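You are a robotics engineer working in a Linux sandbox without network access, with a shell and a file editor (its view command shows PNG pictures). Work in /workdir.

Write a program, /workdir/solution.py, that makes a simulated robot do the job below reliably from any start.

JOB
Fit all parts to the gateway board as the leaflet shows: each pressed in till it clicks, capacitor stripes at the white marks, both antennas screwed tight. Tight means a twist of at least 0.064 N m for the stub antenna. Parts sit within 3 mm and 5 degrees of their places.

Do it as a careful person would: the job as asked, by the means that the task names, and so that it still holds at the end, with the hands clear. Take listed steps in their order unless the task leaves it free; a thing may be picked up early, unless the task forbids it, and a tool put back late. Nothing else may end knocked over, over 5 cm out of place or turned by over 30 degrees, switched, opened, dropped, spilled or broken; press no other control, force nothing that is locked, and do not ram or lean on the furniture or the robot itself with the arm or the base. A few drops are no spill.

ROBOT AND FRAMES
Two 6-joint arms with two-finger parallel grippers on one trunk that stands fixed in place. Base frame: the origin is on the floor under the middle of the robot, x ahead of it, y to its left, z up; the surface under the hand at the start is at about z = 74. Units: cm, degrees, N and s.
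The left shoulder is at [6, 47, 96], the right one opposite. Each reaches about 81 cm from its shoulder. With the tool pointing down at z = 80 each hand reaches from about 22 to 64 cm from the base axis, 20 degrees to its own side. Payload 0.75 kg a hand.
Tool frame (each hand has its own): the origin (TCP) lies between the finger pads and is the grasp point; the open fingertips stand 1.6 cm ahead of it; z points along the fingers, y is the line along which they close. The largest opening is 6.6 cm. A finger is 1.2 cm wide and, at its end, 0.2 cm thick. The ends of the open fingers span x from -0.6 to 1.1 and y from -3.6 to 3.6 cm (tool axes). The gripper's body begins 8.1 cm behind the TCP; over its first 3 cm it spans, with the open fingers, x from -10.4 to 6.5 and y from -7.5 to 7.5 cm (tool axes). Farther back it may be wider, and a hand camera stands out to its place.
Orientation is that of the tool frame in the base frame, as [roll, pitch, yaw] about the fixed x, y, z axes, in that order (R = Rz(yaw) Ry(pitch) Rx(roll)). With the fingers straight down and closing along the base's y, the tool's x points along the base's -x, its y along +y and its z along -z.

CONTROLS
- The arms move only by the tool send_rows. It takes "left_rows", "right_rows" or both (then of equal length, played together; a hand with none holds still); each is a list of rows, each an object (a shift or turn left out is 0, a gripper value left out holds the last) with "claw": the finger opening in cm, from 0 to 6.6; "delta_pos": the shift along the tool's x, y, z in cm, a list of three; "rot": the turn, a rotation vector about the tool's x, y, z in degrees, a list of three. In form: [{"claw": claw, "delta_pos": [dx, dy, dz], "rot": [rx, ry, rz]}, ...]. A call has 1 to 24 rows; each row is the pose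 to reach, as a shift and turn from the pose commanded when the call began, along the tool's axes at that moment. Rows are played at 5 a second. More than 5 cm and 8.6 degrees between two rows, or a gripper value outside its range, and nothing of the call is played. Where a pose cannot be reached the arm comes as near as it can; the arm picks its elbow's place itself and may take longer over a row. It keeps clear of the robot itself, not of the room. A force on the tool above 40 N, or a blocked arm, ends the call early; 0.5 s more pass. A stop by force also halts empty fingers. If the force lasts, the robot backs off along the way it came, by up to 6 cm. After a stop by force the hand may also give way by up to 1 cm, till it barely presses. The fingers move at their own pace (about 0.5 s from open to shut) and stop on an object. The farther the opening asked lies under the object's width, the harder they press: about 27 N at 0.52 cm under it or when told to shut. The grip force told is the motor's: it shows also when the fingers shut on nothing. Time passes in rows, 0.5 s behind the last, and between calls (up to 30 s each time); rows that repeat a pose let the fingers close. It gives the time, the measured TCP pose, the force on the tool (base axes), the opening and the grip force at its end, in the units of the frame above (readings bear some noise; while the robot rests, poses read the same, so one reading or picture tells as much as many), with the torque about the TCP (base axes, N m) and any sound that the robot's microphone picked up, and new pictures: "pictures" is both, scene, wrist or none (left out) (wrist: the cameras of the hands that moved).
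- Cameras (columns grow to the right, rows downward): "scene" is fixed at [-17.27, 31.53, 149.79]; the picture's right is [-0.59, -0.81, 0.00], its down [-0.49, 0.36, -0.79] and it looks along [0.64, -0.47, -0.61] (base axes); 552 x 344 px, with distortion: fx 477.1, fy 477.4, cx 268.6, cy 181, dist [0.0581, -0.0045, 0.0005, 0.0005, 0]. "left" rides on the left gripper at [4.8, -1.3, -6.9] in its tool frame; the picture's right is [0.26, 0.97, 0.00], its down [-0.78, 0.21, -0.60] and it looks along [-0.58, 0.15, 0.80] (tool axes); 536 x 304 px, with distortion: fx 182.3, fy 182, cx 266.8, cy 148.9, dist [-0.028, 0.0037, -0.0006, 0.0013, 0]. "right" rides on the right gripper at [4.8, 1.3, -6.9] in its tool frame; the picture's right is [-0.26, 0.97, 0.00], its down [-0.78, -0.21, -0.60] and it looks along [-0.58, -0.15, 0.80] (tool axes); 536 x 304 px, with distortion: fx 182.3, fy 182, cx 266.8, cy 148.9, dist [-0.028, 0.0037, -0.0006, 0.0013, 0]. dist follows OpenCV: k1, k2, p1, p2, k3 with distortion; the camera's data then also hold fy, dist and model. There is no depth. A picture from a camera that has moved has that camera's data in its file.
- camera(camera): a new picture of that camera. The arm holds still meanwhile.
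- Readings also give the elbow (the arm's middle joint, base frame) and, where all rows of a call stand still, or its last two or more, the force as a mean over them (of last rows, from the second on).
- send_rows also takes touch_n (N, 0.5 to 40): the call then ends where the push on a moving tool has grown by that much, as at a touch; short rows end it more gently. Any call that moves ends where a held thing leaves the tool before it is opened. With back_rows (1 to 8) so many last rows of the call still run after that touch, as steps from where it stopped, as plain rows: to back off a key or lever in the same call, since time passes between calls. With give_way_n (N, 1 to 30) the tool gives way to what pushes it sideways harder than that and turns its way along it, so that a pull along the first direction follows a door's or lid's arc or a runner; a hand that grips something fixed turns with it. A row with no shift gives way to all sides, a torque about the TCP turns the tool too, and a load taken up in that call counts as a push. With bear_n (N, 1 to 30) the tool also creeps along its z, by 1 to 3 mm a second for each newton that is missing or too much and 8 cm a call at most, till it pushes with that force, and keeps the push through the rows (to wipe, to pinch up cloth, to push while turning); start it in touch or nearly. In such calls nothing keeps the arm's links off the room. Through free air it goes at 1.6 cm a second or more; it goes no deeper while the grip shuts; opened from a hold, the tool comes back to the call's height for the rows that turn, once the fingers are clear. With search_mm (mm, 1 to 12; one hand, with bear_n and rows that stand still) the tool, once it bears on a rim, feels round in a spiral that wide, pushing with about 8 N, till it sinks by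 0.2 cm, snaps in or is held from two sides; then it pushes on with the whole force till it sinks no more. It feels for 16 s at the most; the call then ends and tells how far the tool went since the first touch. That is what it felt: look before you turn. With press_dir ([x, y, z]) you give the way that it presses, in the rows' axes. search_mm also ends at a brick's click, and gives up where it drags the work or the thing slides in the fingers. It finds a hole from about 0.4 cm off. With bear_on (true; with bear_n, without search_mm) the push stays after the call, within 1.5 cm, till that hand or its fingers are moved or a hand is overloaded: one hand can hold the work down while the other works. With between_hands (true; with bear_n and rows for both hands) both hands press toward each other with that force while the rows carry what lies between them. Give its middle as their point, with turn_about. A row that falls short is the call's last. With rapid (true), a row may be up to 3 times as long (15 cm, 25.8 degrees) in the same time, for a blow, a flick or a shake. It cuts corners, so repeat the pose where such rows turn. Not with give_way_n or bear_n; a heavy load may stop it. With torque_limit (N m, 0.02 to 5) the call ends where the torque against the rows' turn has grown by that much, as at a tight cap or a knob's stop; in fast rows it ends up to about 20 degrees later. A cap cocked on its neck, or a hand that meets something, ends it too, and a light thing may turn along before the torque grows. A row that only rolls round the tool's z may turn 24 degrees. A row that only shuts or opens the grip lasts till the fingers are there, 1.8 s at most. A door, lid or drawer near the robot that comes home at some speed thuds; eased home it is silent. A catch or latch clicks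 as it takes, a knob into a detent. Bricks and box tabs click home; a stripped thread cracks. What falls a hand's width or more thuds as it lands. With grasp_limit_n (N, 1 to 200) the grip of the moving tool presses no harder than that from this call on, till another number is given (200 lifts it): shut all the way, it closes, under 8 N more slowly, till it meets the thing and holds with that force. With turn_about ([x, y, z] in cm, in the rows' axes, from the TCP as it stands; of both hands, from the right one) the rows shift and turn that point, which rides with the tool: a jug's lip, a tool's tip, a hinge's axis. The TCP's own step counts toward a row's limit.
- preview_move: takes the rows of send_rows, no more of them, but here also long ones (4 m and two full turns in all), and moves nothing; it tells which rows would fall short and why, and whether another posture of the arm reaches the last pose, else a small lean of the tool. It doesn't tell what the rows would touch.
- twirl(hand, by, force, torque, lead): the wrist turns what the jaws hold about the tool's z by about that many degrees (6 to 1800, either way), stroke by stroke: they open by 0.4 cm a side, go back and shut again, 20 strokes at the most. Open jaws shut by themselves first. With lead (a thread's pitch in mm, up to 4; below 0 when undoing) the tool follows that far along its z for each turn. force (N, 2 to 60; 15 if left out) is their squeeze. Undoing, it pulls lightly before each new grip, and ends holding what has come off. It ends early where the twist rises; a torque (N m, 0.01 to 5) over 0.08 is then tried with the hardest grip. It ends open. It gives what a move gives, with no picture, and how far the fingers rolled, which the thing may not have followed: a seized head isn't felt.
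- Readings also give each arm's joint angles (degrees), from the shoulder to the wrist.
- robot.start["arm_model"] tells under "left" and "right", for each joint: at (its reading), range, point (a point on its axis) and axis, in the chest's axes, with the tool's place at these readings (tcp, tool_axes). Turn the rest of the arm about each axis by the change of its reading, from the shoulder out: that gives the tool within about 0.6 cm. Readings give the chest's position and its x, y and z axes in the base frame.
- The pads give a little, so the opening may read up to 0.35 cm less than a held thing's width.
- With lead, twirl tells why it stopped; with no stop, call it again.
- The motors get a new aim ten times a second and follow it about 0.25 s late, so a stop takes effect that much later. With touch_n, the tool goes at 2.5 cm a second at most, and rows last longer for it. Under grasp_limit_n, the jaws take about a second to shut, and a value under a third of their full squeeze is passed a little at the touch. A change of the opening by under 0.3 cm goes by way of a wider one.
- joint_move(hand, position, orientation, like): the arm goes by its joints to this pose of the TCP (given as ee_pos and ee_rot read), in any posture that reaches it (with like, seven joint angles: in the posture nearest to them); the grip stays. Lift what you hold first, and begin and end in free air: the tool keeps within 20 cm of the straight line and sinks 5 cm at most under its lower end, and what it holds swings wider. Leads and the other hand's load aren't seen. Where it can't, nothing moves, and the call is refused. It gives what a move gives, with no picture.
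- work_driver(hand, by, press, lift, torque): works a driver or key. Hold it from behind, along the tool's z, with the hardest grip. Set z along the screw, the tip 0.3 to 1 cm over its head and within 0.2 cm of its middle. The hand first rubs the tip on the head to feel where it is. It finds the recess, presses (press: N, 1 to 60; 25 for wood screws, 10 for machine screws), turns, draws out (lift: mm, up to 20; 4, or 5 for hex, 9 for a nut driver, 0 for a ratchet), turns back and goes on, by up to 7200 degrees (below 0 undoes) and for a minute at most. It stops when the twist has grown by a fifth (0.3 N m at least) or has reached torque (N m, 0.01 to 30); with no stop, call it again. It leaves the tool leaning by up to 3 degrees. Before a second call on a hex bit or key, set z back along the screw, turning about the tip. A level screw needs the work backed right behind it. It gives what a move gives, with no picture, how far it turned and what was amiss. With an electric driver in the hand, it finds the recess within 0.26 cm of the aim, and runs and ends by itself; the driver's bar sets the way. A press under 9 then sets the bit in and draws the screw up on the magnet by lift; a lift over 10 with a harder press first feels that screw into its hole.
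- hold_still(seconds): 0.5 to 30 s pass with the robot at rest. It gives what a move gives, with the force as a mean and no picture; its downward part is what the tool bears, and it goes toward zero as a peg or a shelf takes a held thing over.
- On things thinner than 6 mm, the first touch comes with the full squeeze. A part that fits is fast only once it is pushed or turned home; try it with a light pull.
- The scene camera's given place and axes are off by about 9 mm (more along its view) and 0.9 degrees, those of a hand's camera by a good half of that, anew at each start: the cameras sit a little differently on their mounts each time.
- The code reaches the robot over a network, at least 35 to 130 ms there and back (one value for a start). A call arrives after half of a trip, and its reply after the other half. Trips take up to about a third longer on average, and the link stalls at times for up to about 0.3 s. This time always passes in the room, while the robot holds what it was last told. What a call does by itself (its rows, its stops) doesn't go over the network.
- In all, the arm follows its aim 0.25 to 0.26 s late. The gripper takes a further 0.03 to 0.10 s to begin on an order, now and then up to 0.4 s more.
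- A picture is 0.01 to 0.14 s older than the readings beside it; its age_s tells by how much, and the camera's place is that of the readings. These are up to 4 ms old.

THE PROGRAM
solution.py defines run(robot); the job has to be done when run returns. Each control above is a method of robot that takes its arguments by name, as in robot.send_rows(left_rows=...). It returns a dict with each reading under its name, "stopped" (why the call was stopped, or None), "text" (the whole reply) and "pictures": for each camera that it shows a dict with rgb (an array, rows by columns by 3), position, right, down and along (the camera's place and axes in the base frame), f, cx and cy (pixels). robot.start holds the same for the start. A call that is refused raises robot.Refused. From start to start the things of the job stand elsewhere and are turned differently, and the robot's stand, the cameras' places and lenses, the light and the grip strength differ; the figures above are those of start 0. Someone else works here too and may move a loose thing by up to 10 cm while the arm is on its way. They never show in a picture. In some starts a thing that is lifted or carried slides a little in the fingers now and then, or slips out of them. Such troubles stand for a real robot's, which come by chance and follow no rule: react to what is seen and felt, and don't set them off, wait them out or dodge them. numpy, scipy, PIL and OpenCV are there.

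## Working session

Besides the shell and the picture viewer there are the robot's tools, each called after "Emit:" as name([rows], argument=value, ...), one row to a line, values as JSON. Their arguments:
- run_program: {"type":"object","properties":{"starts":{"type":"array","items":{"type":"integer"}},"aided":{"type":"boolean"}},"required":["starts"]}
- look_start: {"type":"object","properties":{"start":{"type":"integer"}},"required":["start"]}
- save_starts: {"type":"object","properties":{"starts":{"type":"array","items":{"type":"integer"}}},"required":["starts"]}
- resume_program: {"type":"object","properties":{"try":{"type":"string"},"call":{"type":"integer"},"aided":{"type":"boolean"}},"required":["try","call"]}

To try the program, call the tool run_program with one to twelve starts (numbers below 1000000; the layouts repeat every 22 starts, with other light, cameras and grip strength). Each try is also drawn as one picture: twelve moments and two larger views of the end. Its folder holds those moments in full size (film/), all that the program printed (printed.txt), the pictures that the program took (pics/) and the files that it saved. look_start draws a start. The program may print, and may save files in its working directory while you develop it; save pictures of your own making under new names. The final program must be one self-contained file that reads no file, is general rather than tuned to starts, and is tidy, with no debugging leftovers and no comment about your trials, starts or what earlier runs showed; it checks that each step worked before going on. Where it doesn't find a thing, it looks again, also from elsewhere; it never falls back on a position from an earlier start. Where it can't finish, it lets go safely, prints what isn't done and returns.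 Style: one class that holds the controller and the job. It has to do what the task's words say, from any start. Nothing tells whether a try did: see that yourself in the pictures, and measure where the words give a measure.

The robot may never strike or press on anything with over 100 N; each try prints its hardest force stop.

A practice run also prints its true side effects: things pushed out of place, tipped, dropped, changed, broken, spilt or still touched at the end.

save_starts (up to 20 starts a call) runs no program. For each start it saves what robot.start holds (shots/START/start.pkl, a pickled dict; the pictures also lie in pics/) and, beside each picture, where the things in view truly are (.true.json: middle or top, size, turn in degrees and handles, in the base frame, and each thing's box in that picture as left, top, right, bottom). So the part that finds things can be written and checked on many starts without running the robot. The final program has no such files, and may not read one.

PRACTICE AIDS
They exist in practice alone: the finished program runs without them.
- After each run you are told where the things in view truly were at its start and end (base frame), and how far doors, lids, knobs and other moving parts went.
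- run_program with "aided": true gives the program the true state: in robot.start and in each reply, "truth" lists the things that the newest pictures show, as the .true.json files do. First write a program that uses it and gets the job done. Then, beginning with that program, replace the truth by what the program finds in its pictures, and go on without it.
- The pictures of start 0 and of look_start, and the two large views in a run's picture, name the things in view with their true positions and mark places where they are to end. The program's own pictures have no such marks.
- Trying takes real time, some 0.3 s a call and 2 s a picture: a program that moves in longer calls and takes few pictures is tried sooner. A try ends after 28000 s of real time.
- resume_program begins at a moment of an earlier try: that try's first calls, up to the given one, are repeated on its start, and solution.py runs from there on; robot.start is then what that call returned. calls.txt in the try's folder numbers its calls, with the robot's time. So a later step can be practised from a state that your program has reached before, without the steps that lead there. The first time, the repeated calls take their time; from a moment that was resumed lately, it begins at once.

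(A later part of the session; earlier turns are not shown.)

```bash
cd /workdir; cat src/d_fit.py
```

```text
# ---------------------------------------------------------------- finding the parts in pictures

def tones(rgb):
    """Warmth, tint and lightness of colours."""
    return np.log(rgb + 25) @ np.array([[70, 0, -70], [41, -82, 41], [33, 33, 33]]).T - (0, 0, 400)


def colour_table():
    """For each colour, in steps of four, how likely each material is."""
    tone = tones(4 * np.mgrid[0:64, 0:64, 0:64].reshape(3, -1).T + 1.5)
    odds = np.zeros((len(tone), len(PLAIN)), np.float32)
    for material, middle, (a, b, c, d, e, f) in COLOURS:
        far = np.square((tone - middle) @ np.linalg.inv([[a, b, d], [0, c, e], [0, 0, f]])).sum(1)
        odds[:, MATERIALS.index(material)] += (1 + far / 8) ** -5.5 / (a * c * f)
    odds[:, :2] *= np.clip(np.exp((tone[:, 2:] - 55) / 15), 0.1, 4)
    return (odds / (odds.sum(1, keepdims=True) + 1e-30)).reshape(64, 64, 64, -1).astype(np.float16)


COLOUR_TABLE = colour_table()
SHARP = 12
CLEAR_STRIPE = 0.35
FAMILIES = (("orange", "red"), ("blue", "navy"), ("green",), ("white",), ("black",))


def materials_in(rgb):
    index = np.clip(rgb / 4, 0, 63).astype(np.uint8)
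    return COLOUR_TABLE[index[..., 0], index[..., 1], index[..., 2]].astype(np.float32)


def covered_by(view, parts, margin):
    """Which pixels these parts cover, widened by a margin in cm."""
    mask = np.zeros(view.rgb.shape[:2], np.uint8)
    for part in parts:
        local = apply(inverse(view.camera) @ part.place, part.kind.hull.vertices)
        if local[:, 2].min() > 1 and (np.abs(local[:, :2]).max(1) < 2 * local[:, 2]).all():
            rim = cv2.convexHull(project(view.lens, local).round().astype(np.int32))
            cv2.fillConvexPoly(mask, rim, 1)
            cv2.polylines(mask, [rim], True, 1, 1 + int(2 * margin * view.lens[0] / local[:, 2].mean()))
    return mask > 0


def blobs_in(view, parts):
    """Areas in the parts' colours that neither the scenery nor the known parts explain."""
    chances = materials_in(view.rgb * view.gains)
    free = (view.finger_distance > 4) & ~covered_by(view, parts, 0.3)
    eye, found = view.camera[:3, 3], []
    for colours in FAMILIES:
        numbers = [PLAIN.index(colour) for colour in colours]
        mask = (chances[..., numbers].sum(2) > 0.6) & free & (view.scenery >> numbers[0] & 1 == 0)
        count, labels, stats, centres = cv2.connectedComponentsWithStats(
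            cv2.morphologyEx(mask.astype(np.uint8), cv2.MORPH_OPEN, np.ones((3, 3))))
        for label in range(1, count):
            line = sight_lines(view.lens, centres[label])[0]
            ray = view.camera[:3, :3] @ unit(line)
            distance = (TABLE_HEIGHT + 1.2 - eye[2]) / min(ray[2], -0.01)
            area = stats[label, 4] * (distance / view.lens[0]) ** 2 / np.linalg.norm(line) ** 3
            if 0 < distance < 48 and slant(ray) < 80 and 0.5 < area < 60:
                mine = cv2.GaussianBlur((labels == label).astype(np.float32), (0, 0), view.lens[0] / distance)
                ray = view.camera[:3, :3] @ unit(sight_lines(view.lens, cv2.minMaxLoc(mine)[3])[0])
                found.append(Record(colours=colours, eye=eye, ray=ray, point=eye + distance * ray, area=area, view=view,
                                    worth=stats[label, 4] / distance))
    return found


def patch_of(view, middle, radius, others=(), screens=()):
    """The piece of a view round a point, with each pixel's evidence for each material; None if it is out of sight."""
    local = apply(inverse(view.camera), middle)
    if local[2] < 2 or np.abs(local[:2]).max() > 2 * local[2]:
        return None
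    half = 1.1 * radius * view.lens[0] * np.linalg.norm(local) / local[2] ** 2 + 4
    u0, v0 = np.maximum(project(view.lens, local) - half, 0).astype(int)
    u1, v1 = np.maximum(project(view.lens, local) + half, 0).astype(int)
    rgb = view.rgb[v0:v1, u0:u1].astype(np.float32) * view.gains
    if min(rgb.shape[:2]) < 10:
        return None
    lens, scale = (*view.lens[:2], view.lens[2] - u0, view.lens[3] - v0, *view.lens[4:]), view.lens[0] / np.linalg.norm(local)
    v, u = np.mgrid[0:rgb.shape[0], 0:rgb.shape[1]]
    rays = sight_lines(lens, np.stack([u, v], -1)).reshape(*u.shape, 3)
    free = (view.finger_distance > 1.5)[v0:v1, u0:u1] & ~covered_by(view, others, 0.05)[v0:v1, u0:u1]
    free &= nearest_entry(screens, view.camera[:3, 3], rays @ view.camera[:3, :3].T) > local[2] - 1
    free[[0, -1]], free[:, [0, -1]] = False, False
    chances, tone = materials_in(rgb), tones(rgb).astype(np.float32)
    doubtful = chances * ((view.scenery[v0:v1, u0:u1, None] >> np.arange(len(PLAIN))) & 1)
    evidence = ((chances - doubtful) @ EVIDENCE + doubtful @ np.where(EVIDENCE > 0, 0, 2 * EVIDENCE).clip(-1)).astype(np.float32)
    around = cv2.medianBlur(np.clip(tone[..., 2] + 40, 0, 255).astype(np.uint8), 2 * int(0.35 * scale) + 3) - 40.0
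    for material, (sign, weight) in SPOTS.items():
        spots = cv2.GaussianBlur(np.maximum(sign * (tone[..., 2] - around), 0), (0, 0), 0.06 * scale)
        evidence[..., MATERIALS.index(material)] += weight * np.clip(spots / 6 - 0.5, -1, 1)
    return Record(view=view, window=np.s_[v0:v1, u0:u1], rgb=rgb, tones=tone, lens=lens, camera=view.camera, free=free,
                  evidence=evidence * free[..., None], blurred={}, rays=rays, scale=scale)


def softened(patch, kind, blur):
    """A patch's evidence for a part's materials, one below the other, blurred; details are widened first."""
    if (blur, kind.name) not in patch.blurred:
        layers = []
        for material in kind.samples.palette:
            layer, width = patch.evidence[..., material], 2 * int(0.7 * blur * patch.scale) + 1
            if MATERIALS[material] != kind.colour:
                layer = cv2.dilate(layer, np.ones((width, width)))
            layers.append(cv2.GaussianBlur(layer, (0, 0), max(blur * patch.scale, 0.5)) * patch.free)
        patch.blurred[blur, kind.name] = np.concatenate(layers)
    return patch.blurred[blur, kind.name]


def rough_scores(kind, places, patches, blur):
    """How well the colours bear out each pose of a part, in square cm; the evidence is blurred by that many cm."""
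    total, samples = 0, kind.samples
    for patch in patches:
        rows = patch.rgb.shape[0]
        local = (inverse(patch.camera) @ places).astype(np.float32)
        pixels = project(patch.lens, apply(local, samples.points))
        pixels[..., 1] = np.clip(pixels[..., 1], 0, rows - 1) + rows * samples.layers
        eyes = inverse(local)[:, :3, 3] - kind.height / 2 * EZ
        facing = np.maximum(unit(eyes) @ samples.normals.T, 0) * samples.seen[(eyes @ DIRECTIONS.T).argmax(1)]
        size = (patch.lens[0] / patch.scale) ** 2 / (eyes ** 2).sum(1)
        total = total + size * (facing * sample(softened(patch, kind, blur), pixels)).sum(1)
    return total


def drawn(kind, place, patch):
    """The material that each pixel of a patch shows if the part lies there; -1 beside the part."""
    eye = inverse(place) @ patch.camera
    rays = patch.rays @ eye[:3, :3].T
    inside = np.isfinite(entry(kind.hull, eye[:3, 3], rays))
    picture = np.full(inside.shape, -1)
    picture[inside] = kind.materials[first_piece(kind.pieces, eye[:3, 3], rays[inside])[0]]
    return picture


def fine_score(kind, place, patches):
    """The evidence for a pose from pixels and edges, and the area of the part in sight (square cm)."""
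    score = most = 0
    for patch in patches:
        picture = drawn(kind, place, patch)
        edges = find_edges(kind, place, patch, 1.5)
        score += 0.06 * (edges.weights * (edges.strength * np.exp(-edges.errors ** 2) - 0.3)).sum()
        score += np.take_along_axis(patch.evidence, picture[..., None], 2).sum() / patch.scale ** 2
        most += ((picture >= 0) & (picture != MATERIALS.index("mirror")) & patch.free).sum() / patch.scale ** 2
    return score, most


def middle_of(kind, place):
    return apply(place, kind.height / 2 * EZ)


def moved(kind, places, steps):
    """Poses of a part nudged about its middle."""
    return nudged(places @ pose(kind.height / 2 * EZ), steps) @ pose(-kind.height / 2 * EZ)


def find_edges(kind, place, patch, reach):
    """Where the part's visible edges lie in a patch: points, their normals in the picture and the offsets found."""
    edges, eye = kind.edges, inverse(place) @ patch.camera
    facing = (unit(eye[:3, 3] - edges.points)[:, None] * edges.normals).sum(-1)
    rim = facing.prod(1) < 0
    crease = (facing.min(1) > 0.25) & (edges.normals.prod(1).sum(1) < 0.5) & (reach < 3)
    keep = np.nonzero(rim | crease)[0]
    keep = keep[first_piece(kind.pieces, eye[:3, 3], edges.points[keep] - eye[:3, 3])[1] > 0.997]
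    local = inverse(eye)
    pixels, normals = line_normals(patch.lens, apply(local, edges.points[keep]), edges.directions[keep] @ local[:3, :3].T)
    beside = pixels + np.array([-1.2, 1.2])[:, None, None] * normals
    rays = sight_lines(patch.lens, np.r_[beside.reshape(-1, 2), [[0, 0]]])[:-1] @ eye[:3, :3].T
    first, second = kind.materials[first_piece(kind.pieces, eye[:3, 3], rays)[0]].reshape(2, -1)
    offsets = np.arange(-reach, reach + 0.01, 0.5)

    def rise(image, gap):
        return across(image, pixels, normals, offsets + gap) - across(image, pixels, normals, offsets - gap)

    change, rows = rise(patch.evidence, 1.25), np.arange(len(keep))
    agreement = change[rows, :, second] - change[rows, :, first]
    sharpness = np.linalg.norm(rise(patch.tones, 0.75), axis=-1) - np.linalg.norm(rise(patch.tones, 2.25), axis=-1) / 3
    response = np.sqrt(np.maximum(sharpness, 0) / SHARP) * (0.6 + 0.4 * np.clip(agreement, -1, 1))
    errors, strength = peak(response + (reach >= 3) * agreement / 2, offsets)
    free = sample(patch.free.astype(np.float32), pixels + np.array([-2.0, 2.0])[:, None, None] * normals).min(0) > 0.99
    clear = free & ((first != second) | crease[keep])
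    return Record(points=apply(place, edges.points[keep][clear]), normals=normals[clear], errors=errors[clear],
                  weights=np.where(first != second, 1, 0.5)[clear], strength=np.minimum(strength, 1)[clear])


def fit_edges(kind, place, patches, prior=None, start=None, reaches=(4, 3, 2, 1.5, 1.5)):
    """Refines a part's pose by its edges, near a start pose of which the prior tells how well it is known."""
    start = place if start is None else start
    prior = np.diag(1 / np.square([0.5] * 3 + [10] * 3)) if prior is None else prior
    lift = pose(kind.height / 2 * EZ)
    for reach in reaches:
        slopes, errors = [], []
        for patch in patches:
            edges = find_edges(kind, place, patch, reach)
            trust = edges.weights * edges.strength * (edges.strength > 0.25)
            along = pixel_slopes(patch.lens, patch.camera, edges.points, edges.normals)
            slopes.append(step_slopes(along, edges.points, middle_of(kind, place)) * trust[:, None])
            errors.append(edges.errors * trust)
        step, information, _ = robust_step(np.concatenate(slopes), np.concatenate(errors), 0.15 + reach / 7, 4 * prior,
                                           difference(place @ lift, start @ lift))
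        place = moved(kind, place, step)
    return place, information / 4


# Per round of the search: blur, shift and turn of the trials, trials for each pose, poses kept.
SEARCH_ROUNDS = ((0.3, 0.45, 5, 3, 40), (0.3, 0.22, 8, 8, 20), (0.3, 0.13, 6, 12, 10), (0.12, 0.1, 4, 20, 6),
                 (0.06, 0.06, 2.5, 25, 3))


def distinct(kind, places):
    """The poses that differ clearly from all before them."""
    turned = (places[:, None, :3, :3] @ kind.symmetry).reshape(len(places), -1, 9)
    alike = (turned @ places[:, :3, :3].reshape(-1, 9).T).max(1) > 1 + 2 * np.cos(np.radians(14))
    middles = apply(places, [kind.height / 2 * EZ])[:, 0]
    alike &= np.linalg.norm(middles[:, None] - middles, axis=-1) < 0.6
    return places[~np.tril(alike, -1).any(1)]


def sunk(kind, places, ground):
    """How deep each pose puts a part into the table or into one of the ground's bodies."""
    corners = apply(places, kind.hull.vertices[::1 + len(kind.hull.vertices) // 24])
    depth = TABLE_HEIGHT - corners[..., 2]
    for body in ground:
        depth = np.maximum(depth, -(corners @ body.normals.T + body.heights).max(-1))
    return np.maximum(depth.max(-1) - 0.12, 0)


def search_part(kind, blob, site, patches, rng):
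    """The poses on a blob's line of sight that the colours bear out best: flat on the floor, and leaning."""
    def on_ray(heights):
        return blob.eye + np.multiply.outer((site.floor + heights - blob.eye[2]) / blob.ray[2], blob.ray)

    spins = pose(rotation=about(EZ, np.arange(0, 360 / len(kind.symmetry[:2]), 15)))[:, None]
    middles = on_ray(apply(kind.rests, [kind.bulk[0].vertices.mean(0)])[:, 0, 2])
    flat = (pose(middles * [1, 1, 0] + site.floor * EZ) @ spins @ kind.rests).reshape(-1, 4, 4)
    leaning = pose(on_ray(rng.uniform(0.3, 2.2, 250)), Rotation.random(250, random_state=rng).as_matrix())
    found = []
    for places, freedom in ((flat, [1, 1, 0, 0, 0, 1]), (leaning @ pose(-kind.height / 2 * EZ), 1)):
        if found and not site.may_lean:
            return found[0], []
        if found:
            tipped = rng.normal(0, [0.2] * 3 + [15] * 3, (16, len(found[0]), 6))
            places = np.r_[places, moved(kind, found[0], tipped).reshape(-1, 4, 4)]
        for blur, shift, swing, tries, kept in SEARCH_ROUNDS:
            steps = rng.standard_t(3, (max(tries, 200 // len(places)), len(places), 6)) * np.repeat([shift, swing], 3) * freedom
            trials = np.r_[[places], moved(kind, places, steps)]
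            scores = (rough_scores(kind, trials.reshape(-1, 4, 4), patches, blur).reshape(trials.shape[:2])
                      - 4 * sunk(kind, trials, site.ground))
            best = np.argsort(-scores.max(0))[:3 * kept]
            places = distinct(kind, trials[scores.argmax(0)[best], best])[:kept]
        found.append(places)
    return found


def greyness(place, patches, spots, normals):
    """For each row of spots on a capacitor, how far even the bluest lacks the sleeve's blue (0 to 1), and how well it is seen."""
    total, weight = 0, 1e-6
    for patch in patches:
        local = inverse(patch.camera) @ place
        pixels = project(patch.lens, apply(local, spots))
        free, rgb = sample(patch.free.astype(np.float32), pixels) > 0.99, sample(patch.rgb, pixels)
        blue = np.where(free, (rgb[..., 2] - rgb[..., 0]) / (rgb[..., 2] + 8), 0).max(1)
        facing = (unit(inverse(local)[:3, 3] - spots.mean(1)) * normals).sum(1)
        trust = np.clip(2.5 * (facing - 0.15), 0, 1) * (free.mean(1) > 0.6)
        total, weight = total + trust * np.clip((0.42 - blue) / 0.22, 0, 1), weight + trust
    return np.array([total, weight])


def capacitor_aligned(place, patches):
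    """A capacitor's pose, turned so that its bare top and its stripe lie where it is not blue, and how clearly the stripe shows."""
    angles = np.arange(0, 360, 3)
    outward = about(EZ, angles) @ -EX
    radii = outward[:, None] * np.linspace(0, 1, 6)[:, None]
    ends = [place, place @ pose(4.17 * EZ, about(EX, 180))]
    bare = [greyness(end, patches, 0.4 * radii + 3.57 * EZ, EZ).mean(1) @ (1, -0.3) for end in ends]
    place = ends[int(bare[1] > bare[0] + 0.05)]
    grey, seen = (greyness(place, patches, 0.78 * outward[:, None] + 0.28 * radii + 3.57 * EZ, EZ) + [[0.03], [0.1]]
                  + 0.7 * greyness(place, patches, 1.07 * outward[:, None] + np.outer(np.linspace(1, 3.2, 6), EZ), outward))
    apart = np.abs(wrapped(angles[:, None] - angles))
    scores = np.where(apart < 24, 1 / 15, np.where(apart < 42, -0.5 / 12, 0)) @ (grey / seen)
    pins = np.zeros(len(angles))
    for patch in patches:
        local = inverse(patch.camera) @ place
        if unit(inverse(local)[:3, 3])[2] < 0.35:
            pixels = project(patch.lens, apply(local, 0.5 * outward[:, None] + np.outer([0.05, 0.15, 0.25, 0.35], EZ)))
            pins += sample(cv2.GaussianBlur(patch.evidence[..., MATERIALS.index("pin")], (0, 0), 0.8), pixels).mean(1)
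    best = np.argmax(scores + 0.06 * (pins + np.roll(pins, len(angles) // 2)))
    return place @ pose(rotation=about(EZ, angles[best])), scores[best]


def twins_of(kind, place):
    """Kinds and poses that look much like this one."""
    turns = [np.eye(3), *about(np.eye(3), [180] * 3)]
    if kind.name in ("relay", "3-way plug") or "card" in kind.name:
        axis = EY if kind.name == "relay" else EX
        turns += [quarter @ t for quarter in about(axis, [90]) for t in turns]
    lift = pose((kind.height / 2 if "plug" in kind.name else kind.bulk[0].vertices[:, 2].mean()) * EZ)
    alike = [other for other in MODELS if other is kind or "card" in other.name and "card" in kind.name]
    return [(other, place @ lift @ pose(rotation=t) @ inverse(lift)) for other in alike for t in turns]


def scenery_of(view, station, leaflet):
    """For each pixel, a bit for each material that the fixed things there can look like."""
    v, u = np.mgrid[0:view.rgb.shape[0]:4, 0:view.rgb.shape[1]:4]
    rays = sight_lines(view.lens, np.stack([u, v], -1) + 1.5) @ view.camera[:3, :3].T
    eye = view.camera[:3, 3]
    depth = (TABLE_HEIGHT - eye[2]) / np.minimum(rays[:, 2], -1e-3)
    away = (np.abs(apply(inverse(station), eye + rays * depth[:, None])[:, :2] - (9.5, 0)) > (37, 64)).any(1)
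    away |= nearest_entry([(PLINTH, np.eye(4)), (LEAFLET, leaflet), (LEAFLET_MARGIN, leaflet)], eye, rays) < depth
    trays = np.isfinite(nearest_entry([(tray, station) for tray in TRAYS], eye, rays))
    in_sight = trays & (view.finger_distance[::4, ::4] > 5).ravel()
    white = materials_in(view.rgb[::4, ::4] * view.gains)[..., PLAIN.index("white")].ravel()
    washed_out = white[in_sight].sum() > 0.2 * in_sight.sum()
    bits = np.zeros(view.rgb.shape[:2], np.uint16)
    for where, materials in ((away, PLAIN[2:]), (trays & washed_out, ("white",)),
                             (np.isfinite(nearest_entry([(b, station) for b in CARRIER], eye, rays)), ("black", "white", "gold")),
                             (np.isfinite(nearest_entry([(BOARD, station)], eye, rays)), ("green",))):
        wide = cv2.resize(cv2.dilate(where.reshape(u.shape).astype(np.uint8), np.ones((3, 3))), bits.shape[::-1])
        bits |= wide * np.uint16(sum(1 << MATERIALS.index(m) for m in materials))
    return bits


def laid(kind, place, floor):
    """The nearest pose in which a part rests flat on the floor."""
    ups = kind.rests[:, 2, :3] @ place[:3, :3].T
    up = ups[ups[:, 2].argmax()]
    if kind.name == "capacitor" and abs(place[2, 2]) < 0.7:
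        up = unit(EZ - place[2, 2] * place[:3, 2])
    elif kind.name == "capacitor" and place[2, 2] > 0:
        up = place[:3, 2]
    place = moved(kind, place, np.r_[0, 0, 0, unit(np.cross(up, EZ)) * slant(-up)])
    return shifted(place, (floor - apply(place, kind.hull.vertices)[:, 2].min()) * EZ)


def free_to_roll(prior, place):
    """The prior for a pose, eased for turns about the part's own axis."""
    off_axis = np.eye(6) - np.outer(np.r_[0, 0, 0, place[:3, 2]], np.r_[0, 0, 0, place[:3, 2]])
    return off_axis @ prior @ off_axis + (np.eye(6) - off_axis) / 60


def resting_prior(kind, place):
    """How well the pose of a part that rests flat is known beforehand."""
    prior = np.diag(1 / np.square([0.5, 0.5, 0.07, 0.5, 0.5, 10]))
    return free_to_roll(prior, place) if kind.name == "capacitor" else prior


def polish(kind, place, patches, floor=None):
    """The best of a pose and its look-alikes once their edges are fitted; flat on the floor if one is given."""
    def refined(other, spot, reaches):
        return fit_edges(other, spot, patches, None if floor is None else resting_prior(other, spot), reaches=reaches)[0]

    twins = twins_of(kind, refined(kind, place, (4, 3, 2)))
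    if kind.name == "capacitor":
        twins = [(kind, capacitor_aligned(spot, patches)[0]) for _, spot in twins[:2]]
    if floor is not None:
        twins = [(other, laid(other, spot, floor)) for other, spot in twins]
    twins.sort(key=lambda twin: -rough_scores(twin[0], twin[1][None], patches, 0)[0])
    end_for_end = [twin for twin in twins[3:] if twin[1][:3, 2] @ twins[0][1][:3, 2] < -0.7]
    fits = []
    for other, spot in twins[:3] + end_for_end[:1]:
        spot = refined(other, spot, (3, 2, 1.5))
        score, most = fine_score(other, spot, patches)
        fits.append(Record(kind=other, place=spot, score=score, most=most, flat=floor is not None))
    return max(fits, key=lambda fit: fit.score)


def recognise(kinds, blob, site, patches, rng):
    """The kind of part and the pose that best explain a blob; site tells what it may rest on."""
    starts = ([], [])
    for kind in kinds:
        for group, places in zip(starts, search_part(kind, blob, site, patches, rng)):
            group += [(rough_scores(kind, place[None], patches, 0)[0], kind, place) for place in places]
    fits = [polish(kind, place, patches, floor) for group, floor, count in zip(starts, (site.floor, None), (2, 1))
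            for _, kind, place in sorted(group, key=lambda start: -start[0])[:count + (len(kinds) > 1)]]
    return max(fits, key=lambda fit: fit.score - fit.most * (0.15 + 0.04 * (not fit.flat) + sunk(fit.kind, fit.place, site.ground)))
```

```bash
cd /workdir; grep -n "PLAN capac\|capacitor True\|capacitor False\|TROUBLE" runs/018_start3/log.txt runs/018_start4/log.txt | sed -E 's/runs.018_//; s/  */ /g' | cut -c1-200; grep -n "^  #" runs/018_start3/log.txt | awk -F'#' '{print $2}' | head -0
```

```text
start3/log.txt:175:PLAN capacitor [ 79.5 -38.5 75.2] up[-0.96 -0.27 0. ] m0.94 ex NONE (4.5s)
start3/log.txt:176:TROUBLE no way to grasp the capacitor
start3/log.txt:182:PLAN capacitor [ 57.1 -40. 75.6] up[-0.97 0.23 -0. ] m0.86 ex -> right None more1 slant 17>0 w2.19+1.4 tip[ 0.21 -0.12 1.84] y[-0.5 -0.87 0. ] camup -0.0>-0.0 (16.5s)
start3/log.txt:202:PLAN capacitor [ 32.7 -30.4 75. ] up[-0.76 0.65 -0.01] m0.91 ex -> right C1 more0 slant 46>45 w2.19+1.4 tip[ 0.1 -0.06 1.72] y[-0.5 -0.87 0. ] camup -0.7>0.7 (0.9s)
start3/log.txt:220:FEEL_IN capacitor True off [ 0.18 -0.04 0.14 0.44 0.26 0. ] depth 0.55 (0.0s)
start3/log.txt:229:PRESS_HOME capacitor False off [ 0.52 0.09 0.08 -2.82 -2.33 2.79] (0.1s)
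start3/log.txt:239:FEEL_IN capacitor True off [ 0.01 0.01 0.17 -0.13 -0.19 -0.15] depth 0.55 (0.0s)
start3/log.txt:244:PRESS_HOME capacitor True off [ 0.1 0.02 -0.44 -0.35 -0.43 0.26] (0.0s)
start3/log.txt:254:PLAN capacitor [ 79.6 -38.5 75.1] up[-0.97 -0.23 -0. ] m1.03 ex NONE (0.8s)
start3/log.txt:255:TROUBLE no way to grasp the capacitor
start3/log.txt:261:PLAN capacitor [ 79.5 -38.5 75.2] up[-0.96 -0.28 -0. ] m0.89 ex NONE (0.6s)
start3/log.txt:262:TROUBLE no way to grasp the capacitor
start3/log.txt:268:PLAN capacitor [ 79.6 -38.4 75.1] up[-0.98 -0.18 -0. ] m0.99 ex NONE (0.6s)
start3/log.txt:269:TROUBLE no way to grasp the capacitor
start3/log.txt:275:PLAN capacitor [ 79.5 -38.5 75.2] up[-0.96 -0.27 0. ] m0.88 ex NONE (0.6s)
start3/log.txt:276:TROUBLE no way to grasp the capacitor
start3/log.txt:282:PLAN capacitor [ 79.6 -38.4 75.1] up[-0.98 -0.21 -0. ] m0.98 ex NONE (0.6s)
start3/log.txt:283:TROUBLE no way to grasp the capacitor
start3/log.txt:422:TROUBLE it found no way there; nothing moved
start3/log.txt:447:TROUBLE it found no way there; nothing moved
start3/log.txt:473:TROUBLE it found no way there; nothing moved
start3/log.txt:497:TROUBLE it found no way there; nothing moved
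start3/log.txt:543:TROUBLE it found no way there; nothing moved
start3/log.txt:563:TROUBLE no hand can look there
start3/log.txt:565:TROUBLE no hand can look there
start3/log.txt:567:TROUBLE no hand can look there
start3/log.txt:569:TROUBLE no hand can look there
start3/log.txt:571:TROUBLE no hand can look there
start3/log.txt:573:TROUBLE no hand can look there
start4/log.txt:54:PLAN capacitor [ 61.4 -50.9 76.5] up[ 0.02 -0.01 1. ] m0.77 ex lean -> right C1 more0 slant 1>0 w2.19+1.4 tip[ 0.1 -0.06 1.48] y[-0.5 -0.87 0. ] camup 0.0>0.0 (3.1s)
start4/log.txt:75:FEEL_IN capacitor True off [-0. -0.09 0.21 -0.38 -0.07 0.05] depth 0.55 (0.0s)
start4/log.txt:84:PRESS_HOME capacitor False off [-0.07 -0.08 -0.54 -0.05 -0.49 0.09] (0.1s)
start4/log.txt:95:FEEL_IN capacitor True off [ 0.1 -0.01 0.16 0.27 -0.11 0.03] depth 0.55 (0.0s)
start4/log.txt:104:PRESS_HOME capacitor False off [-0.05 -0.08 -0.76 0.21 0.02 -0.02] (0.1s)
start4/log.txt:114:FEEL_IN capacitor True off [ 0.04 0.05 0.1 0.34 0.15 -0.05] depth 0.55 (0.0s)
start4/log.txt:123:PRESS_HOME capacitor False off [-0.27 -0.11 -0.76 0.02 0.64 -0.09] (0.1s)
start4/log.txt:126:TROUBLE the capacitor does not go into C1
start4/log.txt:144:PLAN capacitor [ 31.6 -29.6 75. ] up[-0.08 1. -0. ] m0.92 ex -> right None more1 slant 11>15 w2.20+1.4 tip[ 0.06 -0.23 2.08] y[0.97 0.26 0. ] camup 0.0>0.0 (3.8s)
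start4/log.txt:164:PLAN capacitor [ 53.1 -46.6 75. ] up[-0.3 -0.95 0. ] m0.79 ex -> right C1 more0 slant 46>45 w2.19+0.5 tip[-0.06 -0.1 1.72] y[-0.87 0.5 0. ] camup 0.7>-0.7 (5.5s)
start4/log.txt:182:TROUBLE it found no way there; nothing moved
start4/log.txt:185:TROUBLE it found no way there; nothing moved
start4/log.txt:188:TROUBLE it found no way there; nothing moved
start4/log.txt:191:TROUBLE it found no way there; nothing moved
start4/log.txt:200:PLAN capacitor [ 29.5 -32.6 75.1] up[ 0.46 0.89 -0. ] m0.60 ex NONE (36.6s)
start4/log.txt:201:TROUBLE no way to grasp the capacitor
start4/log.txt:214:PLAN capacitor [ 29.3 -30.6 75. ] up[-0.38 -0.92 -0. ] m0.91 ex -> right C1 more0 slant 46>45 w2.19+1.4 tip[0.12 0.21 2.44] y[-0.87 0.5 0. ] camup 0.7>-0.7 (0.9s)
start4/log.txt:230:FEEL_IN capacitor True off [-0.04 -0.03 0.09 0.01 -0.1 0.06] depth 0.55 (0.0s)
start4/log.txt:239:PRESS_HOME capacitor False off [-0.07 -0.07 -0.16 1.26 0. -1.38] (0.1s)
start4/log.txt:248:FEEL_IN capacitor True off [ 0.1 0.01 0.2 0.51 -0.38 -0.08] depth 0.55 (0.0s)
start4/log.txt:257:PRESS_HOME capacitor False off [ 0.04 -0.05 -0.18 1.66 0.18 -1.77] (0.1s)
start4/log.txt:267:FEEL_IN capacitor True off [ 0.11 -0.04 0.24 0.12 -0.36 -0.17] depth 0.55 (0.0s)
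start4/log.txt:276:PRESS_HOME capacitor False off [-0.09 -0.1 -0.22 0.9 0.84 -2.1 ] (0.1s)
start4/log.txt:279:TROUBLE the capacitor does not go into C1
start4/log.txt:294:PLAN capacitor [ 35.6 -26.3 75.1] up[-0.28 0.96 0. ] m0.94 ex -> right C1 more0 slant 47>45 w2.19+1.4 tip[ 0.06 -0.1 1.72] y[-0.87 -0.5 0. ] camup -0.7>0.7 (0.8s)
start4/log.txt:313:FEEL_IN capacitor True off [ 0.01 0.04 0.25 -0.78 -0.54 0.4 ] depth 0.55 (0.1s)
start4/log.txt:321:PRESS_HOME capacitor True off [ 0.05 -0.16 -0.58 -2.83 -1.67 1.94] (0.1s)
start4/log.txt:325:PLAN capacitor [ 29.7 -33.3 75. ] up[ 0.39 -0.92 -0. ] m0.55 ex -> right None more1 slant 7>0 w2.19+1.4 tip[-0.12 0.21 2.08] y[-0.87 -0.5 0. ] camup 0.0>0.0 (2.8s)
start4/log.txt:347:PLAN capacitor [ 29.6 -30.1 75. ] up[0.77 0.64 0. ] m0.83 ex -> right None more2 slant 45>45 w2.17+1.4 tip[-0.17 -0.17 2.56] y[-0.71 0.71 0. ] camup 0.7>-0.7 (9.0s)
start4/log.txt:358:TROUBLE it found no way there; nothing moved
start4/log.txt:361:TROUBLE it found no way there; nothing moved
start4/log.txt:364:TROUBLE it found no way there; nothing moved
start4/log.txt:367:TROUBLE it found no way there; nothing moved
start4/log.txt:493:TROUBLE it found no way there; nothing moved
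start4/log.txt:543:TROUBLE it found no way there; nothing moved
start4/log.txt:569:TROUBLE it found no way there; nothing moved
start4/log.txt:593:TROUBLE it found no way there; nothing moved
start4/log.txt:616:TROUBLE it found no way there; nothing moved
start4/log.txt:659:TROUBLE it found no way there; nothing moved
```

```bash
cd /workdir; ls; wc -l src/*; cat build.sh
```

```text
__pycache__
build.sh
dev
mont.py
pics
runs
shots
solution.py
src
src_v1
start0
up.py
v
   183 src/a_geo.py
   277 src/b_model.py
   171 src/b_parts.py
   203 src/c_see.py
   372 src/d_fit.py
    95 src/e_plan.py
   275 src/m_motion.py
   173 src/n_calibrate.py
   102 src/o_find.py
   134 src/p_plan.py
   172 src/q_handle.py
    65 src/r_screw.py
   137 src/s_job.py
     4 src/z_run.py
  2363 total
#!/bin/bash
# build.sh [dev scripts...]: with scripts, a development build; without, the final program
cd /workdir
if [ $# -gt 0 ]; then cat src/[a-y]_*.py dev/dbg.py "$@" > solution.py; else cat src/[a-z]_*.py > solution.py; fi
python -m py_compile solution.py && wc -l solution.py
```

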